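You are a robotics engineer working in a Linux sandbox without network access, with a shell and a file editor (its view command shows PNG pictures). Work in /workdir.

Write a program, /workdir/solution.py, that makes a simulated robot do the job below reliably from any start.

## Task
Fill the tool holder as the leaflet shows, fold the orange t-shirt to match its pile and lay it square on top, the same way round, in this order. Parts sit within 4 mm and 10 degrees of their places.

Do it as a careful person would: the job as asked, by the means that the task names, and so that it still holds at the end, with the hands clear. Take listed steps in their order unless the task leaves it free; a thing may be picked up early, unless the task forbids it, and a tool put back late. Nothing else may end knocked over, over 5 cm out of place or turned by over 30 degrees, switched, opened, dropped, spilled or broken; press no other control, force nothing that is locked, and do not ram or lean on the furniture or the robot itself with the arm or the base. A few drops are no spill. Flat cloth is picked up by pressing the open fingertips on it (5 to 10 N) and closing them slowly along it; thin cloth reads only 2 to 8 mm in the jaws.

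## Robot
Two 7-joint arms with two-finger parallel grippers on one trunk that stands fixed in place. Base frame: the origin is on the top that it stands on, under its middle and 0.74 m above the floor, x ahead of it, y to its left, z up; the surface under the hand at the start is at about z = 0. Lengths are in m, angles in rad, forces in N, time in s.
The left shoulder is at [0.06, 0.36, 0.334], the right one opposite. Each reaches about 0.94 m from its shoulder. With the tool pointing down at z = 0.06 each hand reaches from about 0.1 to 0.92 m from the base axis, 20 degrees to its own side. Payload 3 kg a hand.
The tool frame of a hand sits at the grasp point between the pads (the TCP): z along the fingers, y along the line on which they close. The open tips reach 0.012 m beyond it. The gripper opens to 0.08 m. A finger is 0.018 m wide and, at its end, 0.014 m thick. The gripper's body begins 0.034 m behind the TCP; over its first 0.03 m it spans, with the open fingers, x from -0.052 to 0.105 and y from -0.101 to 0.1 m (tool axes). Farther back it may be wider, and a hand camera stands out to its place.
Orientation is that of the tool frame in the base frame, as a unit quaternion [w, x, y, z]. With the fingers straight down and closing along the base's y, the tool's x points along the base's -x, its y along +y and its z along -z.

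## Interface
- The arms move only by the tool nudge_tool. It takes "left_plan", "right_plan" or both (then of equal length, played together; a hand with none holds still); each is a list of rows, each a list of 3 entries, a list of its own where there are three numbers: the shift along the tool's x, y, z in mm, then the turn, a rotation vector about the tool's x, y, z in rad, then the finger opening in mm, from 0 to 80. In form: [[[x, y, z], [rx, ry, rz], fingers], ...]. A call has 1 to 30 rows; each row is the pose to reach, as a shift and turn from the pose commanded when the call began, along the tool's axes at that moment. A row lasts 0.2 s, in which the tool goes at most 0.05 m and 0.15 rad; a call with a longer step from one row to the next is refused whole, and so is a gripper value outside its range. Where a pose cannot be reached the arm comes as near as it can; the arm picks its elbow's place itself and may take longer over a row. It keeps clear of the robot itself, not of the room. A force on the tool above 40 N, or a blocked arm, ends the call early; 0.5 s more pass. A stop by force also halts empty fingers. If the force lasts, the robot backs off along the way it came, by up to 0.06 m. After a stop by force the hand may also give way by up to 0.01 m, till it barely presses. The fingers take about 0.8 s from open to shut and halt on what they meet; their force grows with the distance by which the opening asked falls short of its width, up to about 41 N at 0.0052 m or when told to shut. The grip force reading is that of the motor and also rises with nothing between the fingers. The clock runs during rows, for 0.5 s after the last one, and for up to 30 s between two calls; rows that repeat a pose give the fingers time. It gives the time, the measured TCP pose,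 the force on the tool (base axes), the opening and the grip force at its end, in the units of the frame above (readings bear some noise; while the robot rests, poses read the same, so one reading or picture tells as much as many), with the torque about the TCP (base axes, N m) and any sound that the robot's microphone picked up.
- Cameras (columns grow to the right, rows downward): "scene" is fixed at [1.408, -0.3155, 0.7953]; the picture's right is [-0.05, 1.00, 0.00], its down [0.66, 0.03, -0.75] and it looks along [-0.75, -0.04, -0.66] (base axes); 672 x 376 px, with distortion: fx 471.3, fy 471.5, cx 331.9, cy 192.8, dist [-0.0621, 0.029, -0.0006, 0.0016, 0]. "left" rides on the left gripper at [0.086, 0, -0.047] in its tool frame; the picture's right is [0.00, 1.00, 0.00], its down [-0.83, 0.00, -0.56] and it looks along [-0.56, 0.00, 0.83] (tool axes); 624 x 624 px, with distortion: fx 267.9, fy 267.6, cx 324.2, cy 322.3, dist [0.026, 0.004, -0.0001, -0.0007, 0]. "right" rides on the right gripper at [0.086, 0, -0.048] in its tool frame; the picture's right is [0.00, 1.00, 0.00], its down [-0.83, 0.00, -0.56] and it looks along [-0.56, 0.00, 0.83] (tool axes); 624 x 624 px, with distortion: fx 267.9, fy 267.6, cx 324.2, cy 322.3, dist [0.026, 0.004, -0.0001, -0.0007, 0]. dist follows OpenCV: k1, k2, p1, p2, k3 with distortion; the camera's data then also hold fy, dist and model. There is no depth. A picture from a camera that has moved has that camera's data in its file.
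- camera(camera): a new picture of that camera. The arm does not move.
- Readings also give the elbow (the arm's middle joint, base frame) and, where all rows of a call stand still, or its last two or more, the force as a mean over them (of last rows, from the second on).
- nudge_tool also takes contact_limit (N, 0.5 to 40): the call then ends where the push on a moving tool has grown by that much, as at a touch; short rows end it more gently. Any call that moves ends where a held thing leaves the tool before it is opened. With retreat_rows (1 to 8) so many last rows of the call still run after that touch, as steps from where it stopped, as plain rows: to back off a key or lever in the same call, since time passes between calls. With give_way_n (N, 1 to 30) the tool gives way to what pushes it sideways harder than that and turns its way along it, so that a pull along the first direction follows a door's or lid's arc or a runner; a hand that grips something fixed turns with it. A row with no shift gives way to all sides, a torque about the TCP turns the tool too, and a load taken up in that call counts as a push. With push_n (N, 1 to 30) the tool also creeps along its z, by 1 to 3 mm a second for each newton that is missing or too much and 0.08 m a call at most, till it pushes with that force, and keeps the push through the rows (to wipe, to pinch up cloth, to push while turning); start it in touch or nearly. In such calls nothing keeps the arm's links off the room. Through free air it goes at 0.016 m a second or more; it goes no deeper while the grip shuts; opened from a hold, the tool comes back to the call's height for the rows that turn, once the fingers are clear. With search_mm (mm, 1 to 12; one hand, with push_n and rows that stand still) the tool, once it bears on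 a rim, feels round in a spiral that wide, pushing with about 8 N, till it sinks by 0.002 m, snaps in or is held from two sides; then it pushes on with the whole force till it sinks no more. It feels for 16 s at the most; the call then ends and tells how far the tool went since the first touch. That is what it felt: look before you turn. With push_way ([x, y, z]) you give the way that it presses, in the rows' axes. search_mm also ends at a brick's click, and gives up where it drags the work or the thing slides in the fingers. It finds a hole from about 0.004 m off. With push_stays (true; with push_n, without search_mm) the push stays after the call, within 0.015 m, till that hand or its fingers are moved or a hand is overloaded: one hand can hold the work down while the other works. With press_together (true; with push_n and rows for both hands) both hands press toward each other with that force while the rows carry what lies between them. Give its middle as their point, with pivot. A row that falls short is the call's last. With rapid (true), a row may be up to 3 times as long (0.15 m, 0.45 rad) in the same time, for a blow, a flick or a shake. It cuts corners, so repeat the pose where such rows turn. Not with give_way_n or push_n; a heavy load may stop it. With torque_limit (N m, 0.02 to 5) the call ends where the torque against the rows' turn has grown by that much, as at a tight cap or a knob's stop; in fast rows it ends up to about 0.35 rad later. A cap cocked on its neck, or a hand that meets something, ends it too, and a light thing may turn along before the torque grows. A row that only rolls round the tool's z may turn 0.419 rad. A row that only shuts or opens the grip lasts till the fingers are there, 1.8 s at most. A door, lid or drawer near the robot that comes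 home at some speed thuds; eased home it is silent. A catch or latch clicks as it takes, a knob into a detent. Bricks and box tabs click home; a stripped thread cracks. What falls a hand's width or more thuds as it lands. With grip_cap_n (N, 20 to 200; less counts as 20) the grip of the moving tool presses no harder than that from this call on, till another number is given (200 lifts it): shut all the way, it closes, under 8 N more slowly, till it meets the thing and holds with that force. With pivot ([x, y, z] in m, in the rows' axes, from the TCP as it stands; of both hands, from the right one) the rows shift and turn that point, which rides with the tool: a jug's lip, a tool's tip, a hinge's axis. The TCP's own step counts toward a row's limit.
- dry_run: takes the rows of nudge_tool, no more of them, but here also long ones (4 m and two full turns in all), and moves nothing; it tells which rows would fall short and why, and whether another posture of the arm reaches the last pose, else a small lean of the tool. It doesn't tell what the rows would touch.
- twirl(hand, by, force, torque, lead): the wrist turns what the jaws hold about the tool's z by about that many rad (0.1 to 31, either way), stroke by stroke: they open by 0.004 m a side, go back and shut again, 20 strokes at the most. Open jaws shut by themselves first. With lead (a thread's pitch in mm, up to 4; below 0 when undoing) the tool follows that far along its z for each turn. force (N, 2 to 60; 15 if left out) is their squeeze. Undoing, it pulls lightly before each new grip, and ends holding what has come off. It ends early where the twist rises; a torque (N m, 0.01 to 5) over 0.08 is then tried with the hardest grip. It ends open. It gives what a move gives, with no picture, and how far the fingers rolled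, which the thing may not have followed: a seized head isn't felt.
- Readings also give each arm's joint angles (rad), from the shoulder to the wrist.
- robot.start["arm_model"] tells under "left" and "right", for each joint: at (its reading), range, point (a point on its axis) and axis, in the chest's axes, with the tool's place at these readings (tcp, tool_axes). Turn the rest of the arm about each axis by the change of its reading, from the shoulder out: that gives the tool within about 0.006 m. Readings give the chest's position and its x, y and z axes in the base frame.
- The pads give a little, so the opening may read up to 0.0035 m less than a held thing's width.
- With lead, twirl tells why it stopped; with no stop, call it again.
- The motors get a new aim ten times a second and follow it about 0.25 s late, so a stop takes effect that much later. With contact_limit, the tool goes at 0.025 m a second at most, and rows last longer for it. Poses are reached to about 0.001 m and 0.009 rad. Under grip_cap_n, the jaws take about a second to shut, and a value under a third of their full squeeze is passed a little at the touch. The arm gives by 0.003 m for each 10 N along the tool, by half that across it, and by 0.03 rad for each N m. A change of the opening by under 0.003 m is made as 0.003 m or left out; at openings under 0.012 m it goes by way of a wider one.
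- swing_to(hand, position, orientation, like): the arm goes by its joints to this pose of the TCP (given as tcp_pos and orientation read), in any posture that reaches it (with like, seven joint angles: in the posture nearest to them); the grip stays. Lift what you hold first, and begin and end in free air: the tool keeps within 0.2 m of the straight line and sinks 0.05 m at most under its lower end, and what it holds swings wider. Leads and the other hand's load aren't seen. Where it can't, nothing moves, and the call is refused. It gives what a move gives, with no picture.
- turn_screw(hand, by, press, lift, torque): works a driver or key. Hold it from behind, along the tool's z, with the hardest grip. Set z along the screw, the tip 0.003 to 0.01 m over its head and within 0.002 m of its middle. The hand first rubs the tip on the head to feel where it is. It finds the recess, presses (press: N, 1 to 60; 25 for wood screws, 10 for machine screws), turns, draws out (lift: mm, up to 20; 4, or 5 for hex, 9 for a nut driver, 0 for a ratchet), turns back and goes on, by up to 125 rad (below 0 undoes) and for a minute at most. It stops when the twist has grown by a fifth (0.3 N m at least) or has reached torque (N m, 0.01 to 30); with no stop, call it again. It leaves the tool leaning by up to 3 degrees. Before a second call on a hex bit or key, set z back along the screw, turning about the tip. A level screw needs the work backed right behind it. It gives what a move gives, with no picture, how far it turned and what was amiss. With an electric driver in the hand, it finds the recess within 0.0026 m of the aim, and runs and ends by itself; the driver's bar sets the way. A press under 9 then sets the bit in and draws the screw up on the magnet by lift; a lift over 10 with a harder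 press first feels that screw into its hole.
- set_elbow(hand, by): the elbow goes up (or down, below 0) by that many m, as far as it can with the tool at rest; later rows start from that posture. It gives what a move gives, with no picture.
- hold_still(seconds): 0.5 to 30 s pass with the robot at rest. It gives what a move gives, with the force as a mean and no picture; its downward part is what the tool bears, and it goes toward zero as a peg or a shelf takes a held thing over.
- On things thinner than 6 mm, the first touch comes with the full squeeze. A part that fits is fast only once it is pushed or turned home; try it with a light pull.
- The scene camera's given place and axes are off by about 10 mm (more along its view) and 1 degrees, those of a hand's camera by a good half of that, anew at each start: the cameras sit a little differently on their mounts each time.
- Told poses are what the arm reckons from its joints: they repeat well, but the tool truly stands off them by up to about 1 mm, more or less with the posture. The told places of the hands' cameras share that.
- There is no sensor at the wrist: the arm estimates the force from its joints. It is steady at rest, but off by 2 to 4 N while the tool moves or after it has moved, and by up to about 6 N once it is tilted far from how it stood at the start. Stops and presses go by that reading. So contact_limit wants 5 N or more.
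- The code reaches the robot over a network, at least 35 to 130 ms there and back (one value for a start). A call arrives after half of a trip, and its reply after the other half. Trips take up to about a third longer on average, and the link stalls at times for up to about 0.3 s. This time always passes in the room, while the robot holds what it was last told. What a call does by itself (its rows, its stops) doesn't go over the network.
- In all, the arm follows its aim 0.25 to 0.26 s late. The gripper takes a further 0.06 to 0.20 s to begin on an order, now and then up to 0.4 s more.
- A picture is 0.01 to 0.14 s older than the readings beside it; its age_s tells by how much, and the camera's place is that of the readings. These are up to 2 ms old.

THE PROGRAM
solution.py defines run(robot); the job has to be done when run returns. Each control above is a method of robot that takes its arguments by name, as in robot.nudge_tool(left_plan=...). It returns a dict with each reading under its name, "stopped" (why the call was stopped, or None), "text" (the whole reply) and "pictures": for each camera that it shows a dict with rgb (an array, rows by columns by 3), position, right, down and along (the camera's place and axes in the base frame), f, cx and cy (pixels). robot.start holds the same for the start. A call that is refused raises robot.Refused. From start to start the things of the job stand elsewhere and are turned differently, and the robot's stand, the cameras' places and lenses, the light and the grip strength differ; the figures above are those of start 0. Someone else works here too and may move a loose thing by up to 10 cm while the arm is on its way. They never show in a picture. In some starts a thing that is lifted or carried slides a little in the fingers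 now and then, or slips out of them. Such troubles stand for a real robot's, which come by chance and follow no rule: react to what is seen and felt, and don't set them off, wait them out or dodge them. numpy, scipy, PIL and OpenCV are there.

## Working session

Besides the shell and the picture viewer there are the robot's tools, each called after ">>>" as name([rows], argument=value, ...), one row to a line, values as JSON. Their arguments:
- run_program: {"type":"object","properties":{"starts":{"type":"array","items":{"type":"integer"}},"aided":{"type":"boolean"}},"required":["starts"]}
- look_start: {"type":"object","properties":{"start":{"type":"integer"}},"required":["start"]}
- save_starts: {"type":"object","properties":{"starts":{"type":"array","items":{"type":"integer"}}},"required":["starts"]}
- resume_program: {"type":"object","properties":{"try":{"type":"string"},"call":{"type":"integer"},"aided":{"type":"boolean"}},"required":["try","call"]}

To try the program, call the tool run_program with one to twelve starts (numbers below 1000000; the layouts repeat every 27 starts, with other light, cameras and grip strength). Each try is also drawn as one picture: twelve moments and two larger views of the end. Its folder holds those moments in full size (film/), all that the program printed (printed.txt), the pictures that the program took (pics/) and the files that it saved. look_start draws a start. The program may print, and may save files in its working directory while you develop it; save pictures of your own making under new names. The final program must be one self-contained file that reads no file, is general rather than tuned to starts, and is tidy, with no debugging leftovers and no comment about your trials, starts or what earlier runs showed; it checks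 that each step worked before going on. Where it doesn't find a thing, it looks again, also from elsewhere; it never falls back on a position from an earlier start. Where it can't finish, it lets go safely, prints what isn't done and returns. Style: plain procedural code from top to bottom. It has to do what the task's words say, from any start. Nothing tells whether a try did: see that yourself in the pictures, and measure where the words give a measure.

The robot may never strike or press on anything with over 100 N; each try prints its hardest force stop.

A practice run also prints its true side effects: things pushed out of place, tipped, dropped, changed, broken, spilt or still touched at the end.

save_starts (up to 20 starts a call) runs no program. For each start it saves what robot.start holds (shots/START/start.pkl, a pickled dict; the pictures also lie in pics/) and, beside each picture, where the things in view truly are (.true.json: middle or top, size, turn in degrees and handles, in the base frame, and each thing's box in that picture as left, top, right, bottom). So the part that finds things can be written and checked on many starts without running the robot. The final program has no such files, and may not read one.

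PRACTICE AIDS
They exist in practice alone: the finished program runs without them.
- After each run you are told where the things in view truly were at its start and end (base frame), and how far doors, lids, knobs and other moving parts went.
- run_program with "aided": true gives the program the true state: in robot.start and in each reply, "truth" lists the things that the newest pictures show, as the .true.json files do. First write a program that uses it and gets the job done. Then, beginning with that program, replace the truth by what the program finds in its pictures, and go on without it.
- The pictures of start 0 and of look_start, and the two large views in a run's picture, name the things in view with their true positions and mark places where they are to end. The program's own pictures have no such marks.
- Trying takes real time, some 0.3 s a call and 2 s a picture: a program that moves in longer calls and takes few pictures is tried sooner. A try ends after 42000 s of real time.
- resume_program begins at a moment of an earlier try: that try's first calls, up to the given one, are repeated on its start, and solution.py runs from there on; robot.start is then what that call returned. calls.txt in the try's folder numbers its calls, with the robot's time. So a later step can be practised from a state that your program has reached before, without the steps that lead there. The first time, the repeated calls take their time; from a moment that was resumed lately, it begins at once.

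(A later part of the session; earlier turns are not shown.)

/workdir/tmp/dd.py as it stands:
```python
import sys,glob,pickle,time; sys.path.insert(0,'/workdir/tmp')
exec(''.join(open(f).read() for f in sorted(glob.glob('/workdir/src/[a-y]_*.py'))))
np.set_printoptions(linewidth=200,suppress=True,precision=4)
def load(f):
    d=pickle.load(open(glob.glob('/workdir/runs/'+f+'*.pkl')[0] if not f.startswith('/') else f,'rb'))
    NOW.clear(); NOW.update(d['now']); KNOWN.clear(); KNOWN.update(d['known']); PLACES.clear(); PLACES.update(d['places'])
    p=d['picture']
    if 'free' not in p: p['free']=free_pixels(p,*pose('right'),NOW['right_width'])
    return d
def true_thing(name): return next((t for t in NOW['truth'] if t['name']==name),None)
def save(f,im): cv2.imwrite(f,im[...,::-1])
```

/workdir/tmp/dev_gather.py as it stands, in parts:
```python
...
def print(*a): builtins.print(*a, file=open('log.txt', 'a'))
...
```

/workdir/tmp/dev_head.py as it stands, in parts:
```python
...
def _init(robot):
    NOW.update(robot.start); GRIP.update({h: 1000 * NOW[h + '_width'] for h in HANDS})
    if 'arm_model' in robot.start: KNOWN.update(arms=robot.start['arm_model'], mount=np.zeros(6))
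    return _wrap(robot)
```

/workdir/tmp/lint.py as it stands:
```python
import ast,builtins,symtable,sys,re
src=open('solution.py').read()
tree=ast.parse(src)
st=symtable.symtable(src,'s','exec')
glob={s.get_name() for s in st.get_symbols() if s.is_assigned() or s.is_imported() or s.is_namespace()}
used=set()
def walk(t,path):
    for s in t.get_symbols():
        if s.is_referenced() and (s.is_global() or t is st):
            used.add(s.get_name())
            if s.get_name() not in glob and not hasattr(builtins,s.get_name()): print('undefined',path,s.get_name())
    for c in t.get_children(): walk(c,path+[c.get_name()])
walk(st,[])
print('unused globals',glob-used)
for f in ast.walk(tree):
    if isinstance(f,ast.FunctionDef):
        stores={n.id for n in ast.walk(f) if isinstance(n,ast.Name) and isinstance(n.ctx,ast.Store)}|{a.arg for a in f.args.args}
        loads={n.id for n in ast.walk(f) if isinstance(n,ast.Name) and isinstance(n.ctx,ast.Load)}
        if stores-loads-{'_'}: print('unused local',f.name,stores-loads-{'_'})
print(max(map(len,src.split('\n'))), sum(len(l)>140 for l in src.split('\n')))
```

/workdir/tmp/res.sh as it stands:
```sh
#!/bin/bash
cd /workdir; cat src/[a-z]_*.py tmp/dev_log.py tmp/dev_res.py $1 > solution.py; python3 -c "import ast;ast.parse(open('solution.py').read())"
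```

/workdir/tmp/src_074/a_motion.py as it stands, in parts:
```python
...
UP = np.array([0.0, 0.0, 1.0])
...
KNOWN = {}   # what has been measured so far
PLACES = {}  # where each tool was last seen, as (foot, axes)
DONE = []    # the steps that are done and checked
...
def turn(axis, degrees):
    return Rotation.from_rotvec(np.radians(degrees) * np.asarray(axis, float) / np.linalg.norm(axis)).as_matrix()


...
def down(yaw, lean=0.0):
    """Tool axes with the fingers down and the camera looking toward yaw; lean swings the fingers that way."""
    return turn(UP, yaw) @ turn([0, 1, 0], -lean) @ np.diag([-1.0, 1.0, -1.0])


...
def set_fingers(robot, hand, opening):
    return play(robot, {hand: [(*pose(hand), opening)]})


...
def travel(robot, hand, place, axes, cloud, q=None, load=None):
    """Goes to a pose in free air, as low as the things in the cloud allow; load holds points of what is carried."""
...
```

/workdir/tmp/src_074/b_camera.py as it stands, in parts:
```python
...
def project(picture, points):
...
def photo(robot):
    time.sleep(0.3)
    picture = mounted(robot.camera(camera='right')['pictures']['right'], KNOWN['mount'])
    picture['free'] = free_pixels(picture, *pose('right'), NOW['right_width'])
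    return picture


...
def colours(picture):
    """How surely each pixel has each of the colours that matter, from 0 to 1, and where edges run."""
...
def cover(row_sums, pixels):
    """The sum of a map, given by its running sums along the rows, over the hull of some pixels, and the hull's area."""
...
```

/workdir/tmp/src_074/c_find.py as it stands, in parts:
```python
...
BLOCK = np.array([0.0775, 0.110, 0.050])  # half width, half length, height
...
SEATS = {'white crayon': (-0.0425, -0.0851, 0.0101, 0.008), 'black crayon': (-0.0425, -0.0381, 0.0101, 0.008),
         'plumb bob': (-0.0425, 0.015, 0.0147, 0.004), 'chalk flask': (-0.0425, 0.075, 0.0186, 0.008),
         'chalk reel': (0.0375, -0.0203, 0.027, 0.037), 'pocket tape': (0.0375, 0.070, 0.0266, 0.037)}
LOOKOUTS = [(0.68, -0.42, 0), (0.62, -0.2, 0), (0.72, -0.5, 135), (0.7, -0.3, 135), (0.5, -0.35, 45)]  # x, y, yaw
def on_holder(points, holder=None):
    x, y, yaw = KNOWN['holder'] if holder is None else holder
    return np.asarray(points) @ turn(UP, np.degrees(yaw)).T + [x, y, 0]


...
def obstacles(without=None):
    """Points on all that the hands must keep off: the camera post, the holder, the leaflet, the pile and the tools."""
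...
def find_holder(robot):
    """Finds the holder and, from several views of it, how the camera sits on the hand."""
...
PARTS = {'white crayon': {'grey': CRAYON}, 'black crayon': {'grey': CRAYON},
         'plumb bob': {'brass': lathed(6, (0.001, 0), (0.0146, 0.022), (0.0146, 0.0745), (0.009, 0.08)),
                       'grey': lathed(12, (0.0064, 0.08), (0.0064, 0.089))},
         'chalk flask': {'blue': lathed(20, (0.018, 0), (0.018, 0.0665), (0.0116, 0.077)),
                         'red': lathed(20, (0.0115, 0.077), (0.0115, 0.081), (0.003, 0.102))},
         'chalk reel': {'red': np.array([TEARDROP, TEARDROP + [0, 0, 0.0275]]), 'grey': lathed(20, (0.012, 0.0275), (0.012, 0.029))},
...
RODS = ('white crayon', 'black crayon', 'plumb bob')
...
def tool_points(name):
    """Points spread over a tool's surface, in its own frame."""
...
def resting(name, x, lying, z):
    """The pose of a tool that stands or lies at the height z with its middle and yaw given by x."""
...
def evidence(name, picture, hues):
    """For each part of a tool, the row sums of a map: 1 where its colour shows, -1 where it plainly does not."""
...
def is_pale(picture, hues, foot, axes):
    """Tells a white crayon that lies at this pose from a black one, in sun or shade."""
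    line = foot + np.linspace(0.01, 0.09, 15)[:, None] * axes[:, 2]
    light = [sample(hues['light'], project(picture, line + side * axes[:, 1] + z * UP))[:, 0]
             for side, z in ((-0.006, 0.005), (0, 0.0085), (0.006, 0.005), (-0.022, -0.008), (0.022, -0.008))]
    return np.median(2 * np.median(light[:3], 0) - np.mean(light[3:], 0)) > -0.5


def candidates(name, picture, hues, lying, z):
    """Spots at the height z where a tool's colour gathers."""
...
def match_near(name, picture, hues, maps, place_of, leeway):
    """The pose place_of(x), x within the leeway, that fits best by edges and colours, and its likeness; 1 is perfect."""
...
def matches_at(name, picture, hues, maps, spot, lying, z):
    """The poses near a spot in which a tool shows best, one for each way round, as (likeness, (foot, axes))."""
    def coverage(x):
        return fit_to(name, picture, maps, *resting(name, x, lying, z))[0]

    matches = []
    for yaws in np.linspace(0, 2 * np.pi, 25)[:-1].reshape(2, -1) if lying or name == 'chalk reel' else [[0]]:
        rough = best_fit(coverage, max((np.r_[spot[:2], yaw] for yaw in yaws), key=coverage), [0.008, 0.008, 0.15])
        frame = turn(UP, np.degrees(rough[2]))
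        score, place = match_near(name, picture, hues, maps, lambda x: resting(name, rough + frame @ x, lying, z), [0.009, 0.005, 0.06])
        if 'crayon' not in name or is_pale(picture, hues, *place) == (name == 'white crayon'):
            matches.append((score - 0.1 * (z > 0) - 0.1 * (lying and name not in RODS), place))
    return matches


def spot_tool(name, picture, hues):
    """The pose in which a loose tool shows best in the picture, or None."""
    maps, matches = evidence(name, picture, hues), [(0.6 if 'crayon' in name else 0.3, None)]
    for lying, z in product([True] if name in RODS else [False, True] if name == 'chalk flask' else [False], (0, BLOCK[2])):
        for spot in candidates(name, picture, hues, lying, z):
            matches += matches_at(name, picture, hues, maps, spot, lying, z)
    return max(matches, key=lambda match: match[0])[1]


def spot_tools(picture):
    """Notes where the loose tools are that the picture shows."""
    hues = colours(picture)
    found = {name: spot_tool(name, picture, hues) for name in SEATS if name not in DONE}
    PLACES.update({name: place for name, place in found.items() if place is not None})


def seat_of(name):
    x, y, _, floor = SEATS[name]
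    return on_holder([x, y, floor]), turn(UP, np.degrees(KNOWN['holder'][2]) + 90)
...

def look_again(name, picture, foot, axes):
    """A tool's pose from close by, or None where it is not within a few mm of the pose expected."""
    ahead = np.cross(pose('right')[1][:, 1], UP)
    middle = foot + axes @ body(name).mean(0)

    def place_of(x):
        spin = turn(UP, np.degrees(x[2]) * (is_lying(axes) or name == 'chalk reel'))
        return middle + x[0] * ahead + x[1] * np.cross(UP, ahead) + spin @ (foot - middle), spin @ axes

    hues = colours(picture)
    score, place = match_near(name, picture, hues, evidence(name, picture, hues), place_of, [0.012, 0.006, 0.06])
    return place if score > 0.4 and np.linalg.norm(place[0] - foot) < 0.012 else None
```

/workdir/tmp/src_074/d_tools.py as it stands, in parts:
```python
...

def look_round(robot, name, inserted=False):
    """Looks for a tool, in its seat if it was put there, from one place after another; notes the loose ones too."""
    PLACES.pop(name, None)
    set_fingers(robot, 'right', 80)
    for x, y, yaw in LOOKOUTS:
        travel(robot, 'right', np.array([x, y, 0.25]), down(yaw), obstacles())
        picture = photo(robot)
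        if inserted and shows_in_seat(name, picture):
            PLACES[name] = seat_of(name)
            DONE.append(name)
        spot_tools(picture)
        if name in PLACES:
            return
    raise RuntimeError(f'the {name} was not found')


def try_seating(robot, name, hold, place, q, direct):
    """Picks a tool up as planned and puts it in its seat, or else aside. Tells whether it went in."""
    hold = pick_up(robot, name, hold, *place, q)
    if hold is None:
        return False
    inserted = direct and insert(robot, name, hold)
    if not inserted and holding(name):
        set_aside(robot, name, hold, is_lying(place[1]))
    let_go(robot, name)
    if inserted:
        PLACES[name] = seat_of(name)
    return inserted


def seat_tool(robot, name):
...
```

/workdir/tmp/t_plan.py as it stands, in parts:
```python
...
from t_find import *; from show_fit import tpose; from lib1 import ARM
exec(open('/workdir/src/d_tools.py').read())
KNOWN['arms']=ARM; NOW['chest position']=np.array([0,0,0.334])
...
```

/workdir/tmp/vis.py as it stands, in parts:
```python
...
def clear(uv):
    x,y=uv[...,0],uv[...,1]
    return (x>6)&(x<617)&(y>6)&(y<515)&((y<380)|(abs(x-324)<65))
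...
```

```bash
cd /workdir; cp -r src tmp/src_100; python3 - <<'E'
p='src/c_find.py'; s=open(p).read()
old=s[s.index("        if 'crayon' not in name or is_pale("):s.index("def look_again(")]
new='''        if np.linalg.norm(rough[:2] - spot[:2]) > 0.06:
            continue
        if 'crayon' not in name or is_pale(picture, hues, *place) == (name == 'white crayon'):
            matches.append((score - 0.1 * (z > 0) - 0.1 * (lying and name not in RODS), place))
    return matches


def spot_tool(name, picture, hues, levels):
    """The pose at one of these heights in which a loose tool shows best in the picture, as (likeness, (foot, axes))."""
    maps, matches = evidence(name, picture, hues), [(0, None)]
    for lying, z in product([True] if name in RODS else [False, True] if name == 'chalk flask' else [False], levels):
        for spot in candidates(name, picture, hues, lying, z):
            matches += matches_at(name, picture, hues, maps, spot, lying, z)
    return max(matches, key=lambda match: match[0])


def spot_tools(picture):
    """Notes where the loose tools are that the picture shows plainly."""
    hues = colours(picture)
    found = {name: spot_tool(name, picture, hues, (0, BLOCK[2])) for name in SEATS if name not in DONE}
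    PLACES.update({name: place for name, (likeness, place) in found.items() if likeness > (0.6 if 'crayon' in name else 0.3)})


def seat_of(name):
    x, y, _, floor = SEATS[name]
    return on_holder([x, y, floor]), turn(UP, np.degrees(KNOWN['holder'][2]) + 90)


def seated_pixels(name, picture):
    """Pixels spread over the part of a seated tool that stands out of the holder."""
    foot, axes = seat_of(name)
    return project(picture, np.maximum(tool_points(name) @ axes.T + foot, [-np.inf, -np.inf, BLOCK[2]]))


def shows_in_seat(name, picture):
    """Tells whether a tool's colours fill its outline where it is to stand out of the holder."""
    hues = colours(picture)
    total, area = cover(np.cumsum(np.max([hues[colour] for colour in PARTS[name]], 0) * picture['free'], 1), seated_pixels(name, picture))
    return total / area > 0.33


def without_seated(picture):
    """The picture with the seated tools blanked out, so that they are not taken for loose ones."""
    hidden = np.zeros(picture['free'].shape, np.uint8)
    for name in DONE:
        cv2.fillConvexPoly(hidden, cv2.convexHull(seated_pixels(name, picture).astype(np.int32)), 1)
    return dict(picture, free=picture['free'] * (1 - cv2.dilate(hidden, np.ones((5, 5)))))


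'''
s=s.replace(old,new)
s=s.replace('''        frame = turn(UP, np.degrees(rough[2]))
        score, place = match_near(name, picture, hues, maps, lambda x: resting(name, rough + frame @ x, lying, z), [0.009, 0.005, 0.06])
        if np.linalg.norm(rough[:2] - spot[:2]) > 0.06:
            continue
''','''        if np.linalg.norm(rough[:2] - spot[:2]) > 0.06:
            continue
        frame = turn(UP, np.degrees(rough[2]))
        score, place = match_near(name, picture, hues, maps, lambda x: resting(name, rough + frame @ x, lying, z), [0.009, 0.005, 0.06])
''')
open(p,'w').write(s)
p='src/d_tools.py'; s=open(p).read()
old=s[s.index("def look_round("):s.index("def try_seating(")]
new='''def look_round(robot, name, inserted=False):
    """Looks for a tool, in its seat if it was put there, from one place after another; notes the loose ones too.

    A tool that shows plainly nowhere may lie askew on the holder, so a fainter likeness will do there in the end.
    """
    PLACES.pop(name, None)
    set_fingers(robot, 'right', 80)
    pictures = []
    for x, y, yaw in LOOKOUTS:
        travel(robot, 'right', np.array([x, y, 0.25]), down(yaw), obstacles())
        picture = photo(robot)
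        if inserted and shows_in_seat(name, picture):
            PLACES[name] = seat_of(name)
            DONE.append(name)
        pictures.append(without_seated(picture))
        spot_tools(pictures[-1])
        if name in PLACES:
            return
    likeness, place = max((spot_tool(name, picture, colours(picture), BLOCK[2:]) for picture in pictures), key=lambda match: match[0])
    if likeness < 0.2:
        raise RuntimeError(f'the {name} was not found')
    PLACES[name] = place


'''
s=s.replace(old,new); open(p,'w').write(s)
E
cat > tmp/false3.py <<'E'
exec(open('/workdir/tmp/dd.py').read())
from multiprocessing import Pool
def job(f):
    d=load(f); DONE[:]=d['done']
    if d.get('inserted') and d['name'] not in DONE and shows_in_seat(d['name'],d['picture']): DONE.append(d['name'])
    p=without_seated(d['picture']); hues=colours(p); out=[]
    for n in SEATS:
        s,pl=spot_tool(n,p,hues,BLOCK[2:])
        if pl is not None: out.append(('top',n,round(float(s),2),n in DONE,f[14:],(pl[0]+0.05*pl[1][:,2]).round(3).tolist()))
        if n in DONE and 'crayon' in n:
            s,pl=spot_tool(n,p,hues,[0])
            if pl is not None: out.append(('bench',n,round(float(s),2),True,f[14:],(pl[0]+0.05*pl[1][:,2]).round(3).tolist()))
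    return out
if __name__=='__main__':
    fs=sorted(glob.glob('/workdir/runs/099_*/*_look_round.pkl'))
    with Pool(2) as P: R=sum(P.map(job,fs),[])
    for lv in ('top','bench'):
      for n in SEATS:
        r=sorted([x for x in R if x[:2]==(lv,n)],key=lambda x:-x[2]); print(lv,n,len(r))
        for x in r[:4]: print('  ',x[2:])
E
OMP_NUM_THREADS=1 timeout 570 python3 tmp/false3.py
```

```text
top white crayon 0
top black crayon 0
top plumb bob 0
top chalk flask 0
top chalk reel 0
top pocket tape 0
bench white crayon 87
   (0.53, True, '099_start144/16_look_round.pkl', [1.115, -0.387, 0.009])
   (0.52, True, '099_start150/16_look_round.pkl', [1.093, -0.38, 0.009])
   (0.51, True, '099_start146/06_look_round.pkl', [1.083, -0.371, 0.009])
   (0.51, True, '099_start146/14_look_round.pkl', [1.131, -0.427, 0.009])
bench black crayon 60
   (0.64, True, '099_start146/14_look_round.pkl', [0.825, 0.039, 0.009])
   (0.48, True, '099_start153/08_look_round.pkl', [0.61, -0.531, 0.009])
   (0.48, True, '099_start153/12_look_round.pkl', [0.609, -0.531, 0.009])
   (0.47, True, '099_start153/10_look_round.pkl', [0.609, -0.53, 0.009])
bench plumb bob 0
bench chalk flask 0
bench chalk reel 0
bench pocket tape 0
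```

```bash
cd /workdir; python3 - <<'E'
p='src/c_find.py'; s=open(p).read()
old=s[s.index("def spot_tool("):s.index("def seat_of(")]
new='''def spot_tool(name, picture, hues):
    """The pose in which a loose tool shows best in the picture, or None; on the holder it may lie askew and fit less well."""
    maps, matches = evidence(name, picture, hues), [(0, None)]
    for lying, z in product([True] if name in RODS else [False, True] if name == 'chalk flask' else [False], (0, BLOCK[2])):
        least = 0.2 if z > 0 else 0.6 if 'crayon' in name else 0.3
        for spot in candidates(name, picture, hues, lying, z):
            matches += [match for match in matches_at(name, picture, hues, maps, spot, lying, z) if match[0] > least]
    return max(matches, key=lambda match: match[0])[1]


def spot_tools(picture):
    """Notes where the loose tools are that the picture shows."""
    hues = colours(picture)
    found = {name: spot_tool(name, picture, hues) for name in SEATS if name not in DONE}
    PLACES.update({name: place for name, place in found.items() if place is not None})


'''
open(p,'w').write(s.replace(old,new))
s=open('tmp/src_100/d_tools.py').read().replace("        spot_tools(picture)\n","        spot_tools(without_seated(picture))\n")
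open('src/d_tools.py','w').write(s)
E
cat > tmp/regress.py <<'E'
import sys,glob,pickle
SRC=sys.argv[1]
exec(open('/workdir/tmp/dd.py').read().replace('/workdir/src/',SRC+'/'))
from multiprocessing import Pool
def job(f):
    d=load(f); DONE[:]=d['done']
    if d.get('inserted') and d['name'] not in DONE and shows_in_seat(d['name'],d['picture']): DONE.append(d['name'])
    PLACES.clear()
    spot_tools(without_seated(d['picture']) if 'without_seated' in globals() else d['picture'])
    return f,dict(PLACES)
if __name__=='__main__':
    fs=sorted(glob.glob('/workdir/runs/099_*/*_look_round.pkl')+glob.glob('/workdir/runs/074_*/*_look_round.pkl'))
    with Pool(2) as P: pickle.dump(dict(P.map(job,fs)),open(sys.argv[2],'wb'))
E
export OMP_NUM_THREADS=1; python3 - <<'E'
import runpy
g=runpy.run_path('/workdir/tmp/onholder.py',run_name='x')
m=g['setup']('100_start162'); g['DONE'][:]=['white crayon']
for n in ('083','087','092','096','100'):
    g['PLACES'].clear(); g['spot_tools'](g['without_seated'](g['pic']('100_start162',n,m)))
    print(n,{k:(v[0]+v[1]@g['body'](k).mean(0)).round(3).tolist() for k,v in g['PLACES'].items()})
E
(python3 tmp/regress.py /workdir/src tmp/reg_new.pkl; python3 tmp/regress.py /workdir/tmp/src_100 tmp/reg_old.pkl; python3 - <<'E'
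import pickle,numpy as np
a=pickle.load(open('/workdir/tmp/reg_old.pkl','rb')); b=pickle.load(open('/workdir/tmp/reg_new.pkl','rb')); n=0
for f in a:
    for k in set(a[f])|set(b[f]):
        n+=1
        if k not in a[f] or k not in b[f]: print(f[14:],k,'old' if k in a[f] else 'new',(a[f].get(k) or b[f].get(k))[0].round(3))
        elif np.linalg.norm(a[f][k][0]-b[f][k][0])>0.001: print(f[14:],k,a[f][k][0].round(4),b[f][k][0].round(4))
print(len(a),n)
E
)
```

```text
[ 0.0022 -0.0033  0.0093 -0.0031 -0.0077 -0.0025] [ 0.7091 -0.4931  0.7843] 0.9327354260089686
083 {'black crayon': [0.785, -0.51, 0.059], 'plumb bob': [0.752, -0.326, 0.012], 'chalk flask': [0.896, -0.466, 0.048], 'chalk reel': [0.868, -0.303, 0.014], 'pocket tape': [0.82, -0.397, 0.014]}
087 {'black crayon': [0.787, -0.51, 0.059], 'plumb bob': [0.751, -0.326, 0.012], 'chalk reel': [0.868, -0.304, 0.014], 'pocket tape': [0.82, -0.397, 0.014]}
092 {'black crayon': [0.786, -0.509, 0.059], 'plumb bob': [0.752, -0.326, 0.012], 'chalk flask': [0.895, -0.466, 0.048], 'chalk reel': [0.869, -0.302, 0.014], 'pocket tape': [0.82, -0.396, 0.014]}
096 {'plumb bob': [0.752, -0.326, 0.012], 'pocket tape': [0.819, -0.397, 0.014]}
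100 {'black crayon': [0.782, -0.509, 0.059], 'plumb bob': [0.752, -0.326, 0.012], 'chalk flask': [0.897, -0.466, 0.048], 'chalk reel': [0.896, -0.33, 0.014], 'pocket tape': [0.821, -0.397, 0.014]}
198 595
```

```bash
cd /workdir; cat > tmp/dev_top.py <<'E'

def run(robot):
    robot = _init(robot)
    find_holder(robot)
    DONE.append('white crayon'); PLACES['white crayon'] = seat_of('white crayon')
    try:
        seat_tool(robot, 'black crayon')
    except RuntimeError as e:
        print('Stopped', e)
    print(DONE)
E
bash tmp/res.sh tmp/dev_top.py; grep -n "arm_model" tmp/dev_*.py | head
```

```text
tmp/dev_gather.py:72:    NOW.update(robot.start); GRIP.update(left=80, right=80); KNOWN.update(arms=robot.start['arm_model'], mount=np.zeros(6))
tmp/dev_head.py:38:    if 'arm_model' in robot.start: KNOWN.update(arms=robot.start['arm_model'], mount=np.zeros(6))
tmp/dev_log.py:53:    if 'arm_model' in robot.start: KNOWN.update(arms=robot.start['arm_model'], mount=np.zeros(6))
```

>>> resume_program(try="100_start162", call=65)

```text
start 162: the program ran to its end; ended at 255 s after 84 calls; force stops 0; side effects: none; picture: runs/101_start162/film.png
truly, at the start (base frame, m): chalk reel middle [0.889, -0.318, 0.016], turned 146.0 degrees; pocket tape middle [0.819, -0.397, 0.015], turned 154.0 degrees; plumb bob middle [0.751, -0.326, 0.013], turned 144.0 degrees; white crayon middle [0.712, -0.28, 0.009], turned 130.0 degrees; black crayon middle [0.705, -0.201, 0.009], turned 123.0 degrees; chalk flask middle [0.895, -0.466, 0.051], turned 118.0 degrees; orange t-shirt middle [0.418, -0.19, 0.002], its own corners (two of the hem, then the upper outer ends) [[0.473, 0.122, 0.002], [0.73, -0.136, 0.003], [0.522, -0.474, 0.003], [0.134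, -0.086, 0.003]], the middle of its top edge [0.26, -0.349, 0.002], 100% lying open; tool holder leaflet middle [0.633, -0.743, 0.133], turned 149.0 degrees
truly, at the end (base frame, m): chalk reel middle [0.889, -0.318, 0.016], turned 146.0 degrees; pocket tape middle [0.819, -0.397, 0.015], turned 154.0 degrees; plumb bob middle [0.752, -0.326, 0.013], turned 143.0 degrees; white crayon middle [0.74, -0.584, 0.064], turned -3.0 degrees; black crayon middle [0.705, -0.551, 0.064], turned -51.0 degrees; chalk flask middle [0.895, -0.466, 0.051], turned 118.0 degrees; orange t-shirt middle [0.418, -0.19, 0.002], its own corners (two of the hem, then the upper outer ends) [[0.473, 0.122, 0.002], [0.73, -0.136, 0.002], [0.522, -0.474, 0.002], [0.134, -0.086, 0.002]], the middle of its top edge [0.26, -0.349, 0.002], 100% lying open; tool holder leaflet middle [0.633, -0.743, 0.133], turned 149.0 degrees; folded orange t-shirt middle [0.205, 0.213, 0.031], turned 135.0 degrees; folded orange t-shirt middle [0.209, 0.213, 0.01], turned 133.0 degrees
['white crayon', 'black crayon']
```

```bash
cd /workdir; sed -E 's/seat_tool:[0-9]+>//; s/:[0-9]+//g' runs/101_start162/log.txt | cut -c1-170
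```

```text
1 111.7 find_holder>travel>swing | r [0.6801, -0.4196, 0.2498] F[-0.1, -1.4, 0.1] w0.08
2 112.5 find_holder>travel>move | r [0.6804, -0.4204, 0.2505] F[-0.1, -1.6, 1.0] w0.08
3 PHOTO 0 find_holder None
4 115.8 find_holder>travel>swing | r [0.71, -0.498, 0.1604] F[-1.3, -1.9, -0.4] w0.08
5 116.7 find_holder>travel>move | r [0.71, -0.4977, 0.1602] F[-0.6, -2.8, 0.2] w0.08
6 PHOTO 1 find_holder None
7 120.1 find_holder>travel>swing | r [0.7101, -0.4977, 0.1599] F[-0.4, -0.8, -0.7] w0.08
8 120.9 find_holder>travel>move | r [0.7099, -0.4979, 0.1597] F[-0.4, -0.9, -0.7] w0.08
9 PHOTO 2 find_holder None
10 124.3 find_holder>travel>swing | r [0.7099, -0.4981, 0.1598] F[0.3, -0.1, 0.4] w0.08
11 125.1 find_holder>travel>move | r [0.71, -0.498, 0.1597] F[0.3, -0.1, 0.4] w0.08
12 PHOTO 3 find_holder None
13 126.7 look_round>set_fingers | r [0.7099, -0.498, 0.1597] F[0.3, -0.1, 0.3] w0.08
14 129.2 look_round>travel>swing | r [0.698, -0.4584, 0.2064] F[-1.3, -1.4, -1.2] w0.08
15 131.7 look_round>travel>swing | r [0.68, -0.4202, 0.2498] F[0.1, -0.8, -1.3] w0.08
16 132.5 look_round>travel>move | r [0.68, -0.4202, 0.2496] F[-1.2, -1.1, -0.6] w0.08
17 PHOTO 4 look_round black crayon
18 139.2 try_seating>pick_up>travel>swing | r [0.7527, -0.4717, 0.1258] F[0.3, -2.4, 0.1] w0.08
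19 140.0 try_seating>pick_up>travel>move | r [0.7533, -0.4716, 0.125] F[-0.7, -2.6, -0.7] w0.08
20 141.2 try_seating>pick_up>set_fingers | r [0.7532, -0.4711, 0.125] F[-1.5, -1.8, -0.4] w0.0299
21 142.0 try_seating>pick_up>move | r [0.7539, -0.4718, 0.1108] F[-1.4, -2.4, 0.6] w0.0299
22 144.4 try_seating>pick_up>move | r [0.7527, -0.4721, 0.0666] F[0.7, -1.2, 0.2] w0.0299
23 145.2 try_seating>pick_up>settle>move | r [0.7524, -0.471, 0.0655] F[0.7, -1.9, 0.2] w0.0299
24 146.1 try_seating>pick_up>settle>move | r [0.7538, -0.4719, 0.0656] F[1.0, -0.4, 1.0] w0.0299
25 146.9 try_seating>pick_up>settle>move | r [0.7526, -0.4707, 0.0651] F[0.2, -2.9, 0.5] w0.0299
26 148.5 try_seating>pick_up>set_fingers | r [0.7543, -0.4715, 0.0716] F[-1.1, -3.9, 1.0] w0.0
      STOP stopped in row 1 (right hand): the held thing left the tool; the commanded pose is now the measured one
27 149.8 try_seating>pick_up>let_go>set_fingers | r [0.7543, -0.4715, 0.0715] F[-0.4, -4.1, 1.5] w0.004
28 150.9 try_seating>pick_up>let_go>set_fingers | r [0.7543, -0.4715, 0.0715] F[-0.4, -4.1, 1.3] w0.03
29 152.2 try_seating>pick_up>let_go>rise>move | r [0.7541, -0.4715, 0.141] F[0.0, -3.1, -1.5] w0.03
30 153.4 look_round>set_fingers | r [0.7543, -0.4715, 0.1413] F[0.3, -3.0, -1.0] w0.0798
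31 155.5 look_round>travel>swing | r [0.6799, -0.42, 0.2497] F[1.8, -2.4, 0.1] w0.0798
32 156.3 look_round>travel>move | r [0.6799, -0.4198, 0.2509] F[1.0, -3.5, 0.6] w0.0798
33 PHOTO 5 look_round black crayon
34 163.8 try_seating>pick_up>travel>swing | r [0.7901, -0.515, 0.1257] F[-0.8, -1.0, 0.0] w0.0798
35 164.6 try_seating>pick_up>travel>move | r [0.7912, -0.5151, 0.127] F[-2.2, 0.4, 2.5] w0.0798
36 165.8 try_seating>pick_up>set_fingers | r [0.7912, -0.5152, 0.127] F[-2.2, 0.6, 1.9] w0.0306
37 166.6 try_seating>pick_up>move | r [0.7909, -0.515, 0.1113] F[-0.8, -1.5, 2.4] w0.0306
38 169.0 try_seating>pick_up>move | r [0.7908, -0.5152, 0.0673] F[-0.4, 1.0, 1.8] w0.0306
39 169.8 try_seating>pick_up>settle>move | r [0.7907, -0.5147, 0.0655] F[-2.0, 1.5, 2.7] w0.0306
40 170.7 try_seating>pick_up>settle>move | r [0.7905, -0.5159, 0.0664] F[-1.1, 1.7, 2.6] w0.0306
41 171.5 try_seating>pick_up>settle>move | r [0.7904, -0.5153, 0.0663] F[0.3, 0.6, 2.4] w0.0306
42 172.4 try_seating>pick_up>set_fingers | r [0.7904, -0.5152, 0.0664] F[0.4, 0.6, 2.6] w0.0184
43 173.5 try_seating>pick_up>move | r [0.7906, -0.5149, 0.0952] F[-0.3, 0.8, 0.1] w0.0184
44 174.3 try_seating>set_aside>rise>move | r [0.7902, -0.5155, 0.1153] F[-1.7, 0.0, 1.5] w0.0184
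45 177.8 try_seating>set_aside>carry>travel>swing | r [0.7866, -0.3779, 0.1146] F[-0.6, -0.3, 1.1] w0.0184
46 182.0 try_seating>set_aside>carry>travel>swing | r [0.7279, -0.2755, 0.0896] F[-0.8, -1.0, -0.1] w0.0183
47 183.1 try_seating>set_aside>carry>travel>move | r [0.7281, -0.276, 0.0318] F[-0.4, 0.5, -1.1] w0.0183
48 183.8 try_seating>set_aside>carry>settle>move | r [0.7278, -0.2763, 0.0313] F[-1.6, -1.4, 0.5] w0.0183
49 185.1 try_seating>set_aside>move | r [0.7279, -0.2755, 0.0191] F[-1.4, -3.2, 4.3] w0.0184
50 186.5 try_seating>let_go>set_fingers | r [0.7278, -0.2755, 0.019] F[-0.8, -3.3, -0.7] w0.0233
51 187.5 try_seating>let_go>set_fingers | r [0.7278, -0.2755, 0.0189] F[-0.8, -3.3, -0.7] w0.0302
52 188.7 try_seating>let_go>rise>move | r [0.7269, -0.2752, 0.086] F[1.3, 0.4, -0.4] w0.0302
53 190.1 look_round>set_fingers | r [0.7273, -0.2751, 0.0863] F[-0.8, -0.1, 1.5] w0.08
54 193.2 look_round>travel>swing | r [0.68, -0.4202, 0.2501] F[-0.7, -0.3, 0.1] w0.08
55 194.1 look_round>travel>move | r [0.6801, -0.4198, 0.2499] F[1.0, 0.2, 0.9] w0.08
56 PHOTO 6 look_round black crayon
57 202.2 try_seating>pick_up>travel>swing | r [0.7174, -0.3332, 0.1565] F[-1.6, -1.8, 0.8] w0.08
58 205.2 try_seating>pick_up>travel>swing | r [0.735, -0.2712, 0.0754] F[0.6, -2.8, 0.6] w0.08
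59 206.0 try_seating>pick_up>travel>move | r [0.7359, -0.2708, 0.0756] F[-1.0, -2.8, 0.8] w0.08
60 207.4 try_seating>pick_up>set_fingers | r [0.7358, -0.2709, 0.0754] F[-0.9, -2.9, 0.9] w0.0305
61 PHOTO 7 pick_up black crayon
62 208.8 try_seating>pick_up>move | r [0.7359, -0.2716, 0.0607] F[1.7, -1.6, -0.7] w0.0305
63 211.2 try_seating>pick_up>move | r [0.736, -0.2722, 0.0164] F[-2.7, -1.6, -0.2] w0.0305
64 212.0 try_seating>pick_up>settle>move | r [0.7351, -0.2711, 0.0148] F[-1.0, -1.5, 1.7] w0.0305
65 212.8 try_seating>pick_up>settle>move | r [0.7365, -0.2713, 0.0155] F[-1.9, -2.0, 1.5] w0.0304
66 214.0 try_seating>pick_up>set_fingers | r [0.7365, -0.2713, 0.0154] F[-1.6, -2.1, 1.2] w0.0186
67 215.0 try_seating>pick_up>move | r [0.7363, -0.2714, 0.0452] F[-1.7, -1.0, -1.1] w0.0186
68 216.9 try_seating>insert>carry>travel>rise>move | r [0.7362, -0.2713, 0.1802] F[-0.3, -0.4, -1.1] w0.0185
69 219.4 try_seating>insert>carry>travel>swing | r [0.72, -0.414, 0.1414] F[-1.0, -2.2, 0.2] w0.0184
70 221.8 try_seating>insert>carry>travel>swing | r [0.7084, -0.5431, 0.18] F[-2.4, -3.3, 1.3] w0.0184
71 222.8 try_seating>insert>carry>travel>move | r [0.7086, -0.5446, 0.1447] F[-2.7, -3.8, 1.8] w0.0184
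72 223.6 try_seating>insert>carry>settle>move | r [0.7074, -0.5431, 0.1445] F[-2.8, -4.3, 0.8] w0.0184
73 224.4 try_seating>insert>carry>settle>move | r [0.7086, -0.5434, 0.144] F[-2.1, -3.8, 0.3] w0.0184
74 225.2 try_seating>insert>carry>settle>move | r [0.7078, -0.5442, 0.1452] F[-2.2, -3.7, 1.4] w0.0184
75 226.6 try_seating>insert>lower_into_hole>move | r [0.7083, -0.544, 0.1355] F[-2.0, -3.1, 2.2] w0.0184
      touch stopped in row 4 (right hand): the force on the tool changed by as much as was asked; the commanded pose now lies on the row's line, as far along as the tool 
76 227.7 try_seating>insert>lower_into_hole>move | r [0.7085, -0.544, 0.1355] F[-3.3, -4.4, 1.4] w0.0184
      touch stopped in row 2 (right hand): the force on the tool changed by as much as was asked; the commanded pose now lies on the row's line, as far along as the tool 
77 246.9 try_seating>insert>lower_into_hole | r [0.7111, -0.5399, 0.0926] F[-1.8, -3.6, 5.2] w0.0163
      STOP stopped in row 3 (right hand): it sank and bears again, or is held from two sides; the commanded pose is now the measured one
      text ['the right tool went since the first touch: [0.0021, 0.0041, -0.0429]']
78 247.9 try_seating>let_go>set_fingers | r [0.711, -0.54, 0.0925] F[-1.8, -3.8, 4.3] w0.0213
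79 248.9 try_seating>let_go>set_fingers | r [0.711, -0.54, 0.0925] F[-1.8, -3.8, 4.2] w0.0302
80 250.1 try_seating>let_go>rise>move | r [0.711, -0.5399, 0.1619] F[-2.7, -3.2, 0.5] w0.0302
81 251.3 look_round>set_fingers | r [0.7112, -0.5399, 0.1623] F[-2.1, -4.1, 0.9] w0.0799
82 253.6 look_round>travel>swing | r [0.6798, -0.4205, 0.2505] F[-0.4, -0.3, -1.5] w0.0799
83 254.3 look_round>travel>move | r [0.6796, -0.4195, 0.2488] F[-1.0, -1.4, -1.0] w0.0799
84 PHOTO 8 look_round black crayon
```

View /workdir/runs/101_start162/film.png

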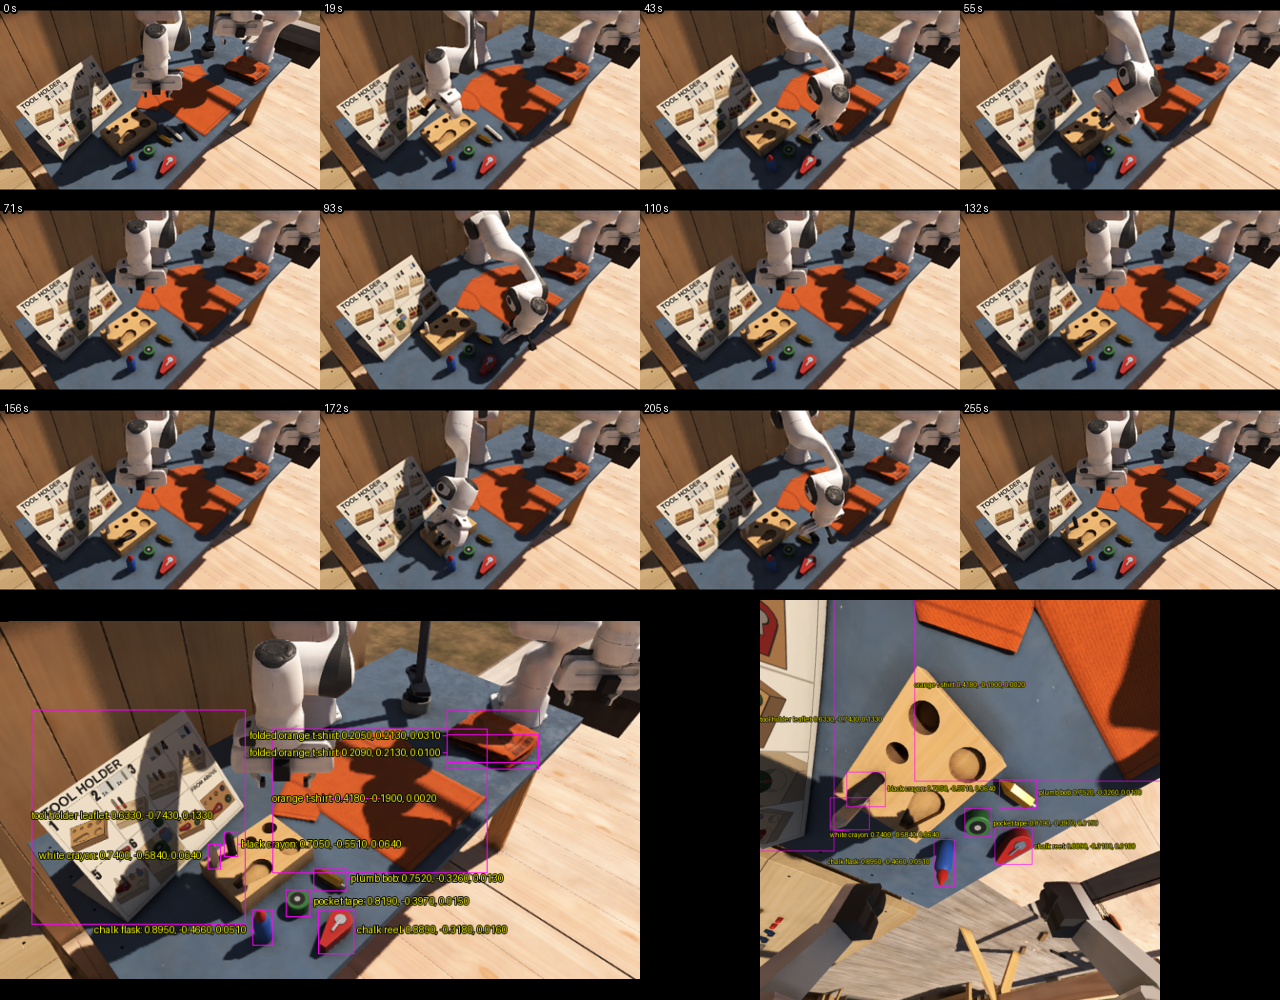

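```bash
cd /workdir; cat src/[a-z]_*.py > solution.py; python3 tmp/lint.py; cp solution.py tmp/final_102.py; diff tmp/final_100.py solution.py; grep -nE "open\(|pickle|truth|print\(" solution.py
```

```text
unused globals {'run'}
148 7
611a612,613
>         if np.linalg.norm(rough[:2] - spot[:2]) > 0.06:
>             continue
620,621c622,623
<     """The pose in which a loose tool shows best in the picture, or None."""
<     maps, matches = evidence(name, picture, hues), [(0.6 if 'crayon' in name else 0.3, None)]
---
>     """The pose in which a loose tool shows best in the picture, or None; on the holder it may lie askew and fit less well."""
>     maps, matches = evidence(name, picture, hues), [(0, None)]
622a625
>         least = 0.2 if z > 0 else 0.6 if 'crayon' in name else 0.3
624c627
<             matches += matches_at(name, picture, hues, maps, spot, lying, z)
---
>             matches += [match for match in matches_at(name, picture, hues, maps, spot, lying, z) if match[0] > least]
639a643,648
> def seated_pixels(name, picture):
>     """Pixels spread over the part of a seated tool that stands out of the holder."""
>     foot, axes = seat_of(name)
>     return project(picture, np.maximum(tool_points(name) @ axes.T + foot, [-np.inf, -np.inf, BLOCK[2]]))
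> 
> 
642,644c651,652
<     (foot, axes), hues = seat_of(name), colours(picture)
<     outline = project(picture, np.maximum(tool_points(name) @ axes.T + foot, [-np.inf, -np.inf, BLOCK[2]]))
<     total, area = cover(np.cumsum(np.max([hues[colour] for colour in PARTS[name]], 0) * picture['free'], 1), outline)
---
>     hues = colours(picture)
>     total, area = cover(np.cumsum(np.max([hues[colour] for colour in PARTS[name]], 0) * picture['free'], 1), seated_pixels(name, picture))
647a656,663
> def without_seated(picture):
>     """The picture with the seated tools blanked out, so that they are not taken for loose ones."""
>     hidden = np.zeros(picture['free'].shape, np.uint8)
>     for name in DONE:
>         cv2.fillConvexPoly(hidden, cv2.convexHull(seated_pixels(name, picture).astype(np.int32)), 1)
>     return dict(picture, free=picture['free'] * (1 - cv2.dilate(hidden, np.ones((5, 5)))))
> 
> 
906c922
<         spot_tools(picture)
---
>         spot_tools(without_seated(picture))
1464:        print('The holder is filled and the shirt lies folded on its pile.')
1467:        print(f'Stopped: {trouble}. Not done: {", ".join(undone)}.')
```

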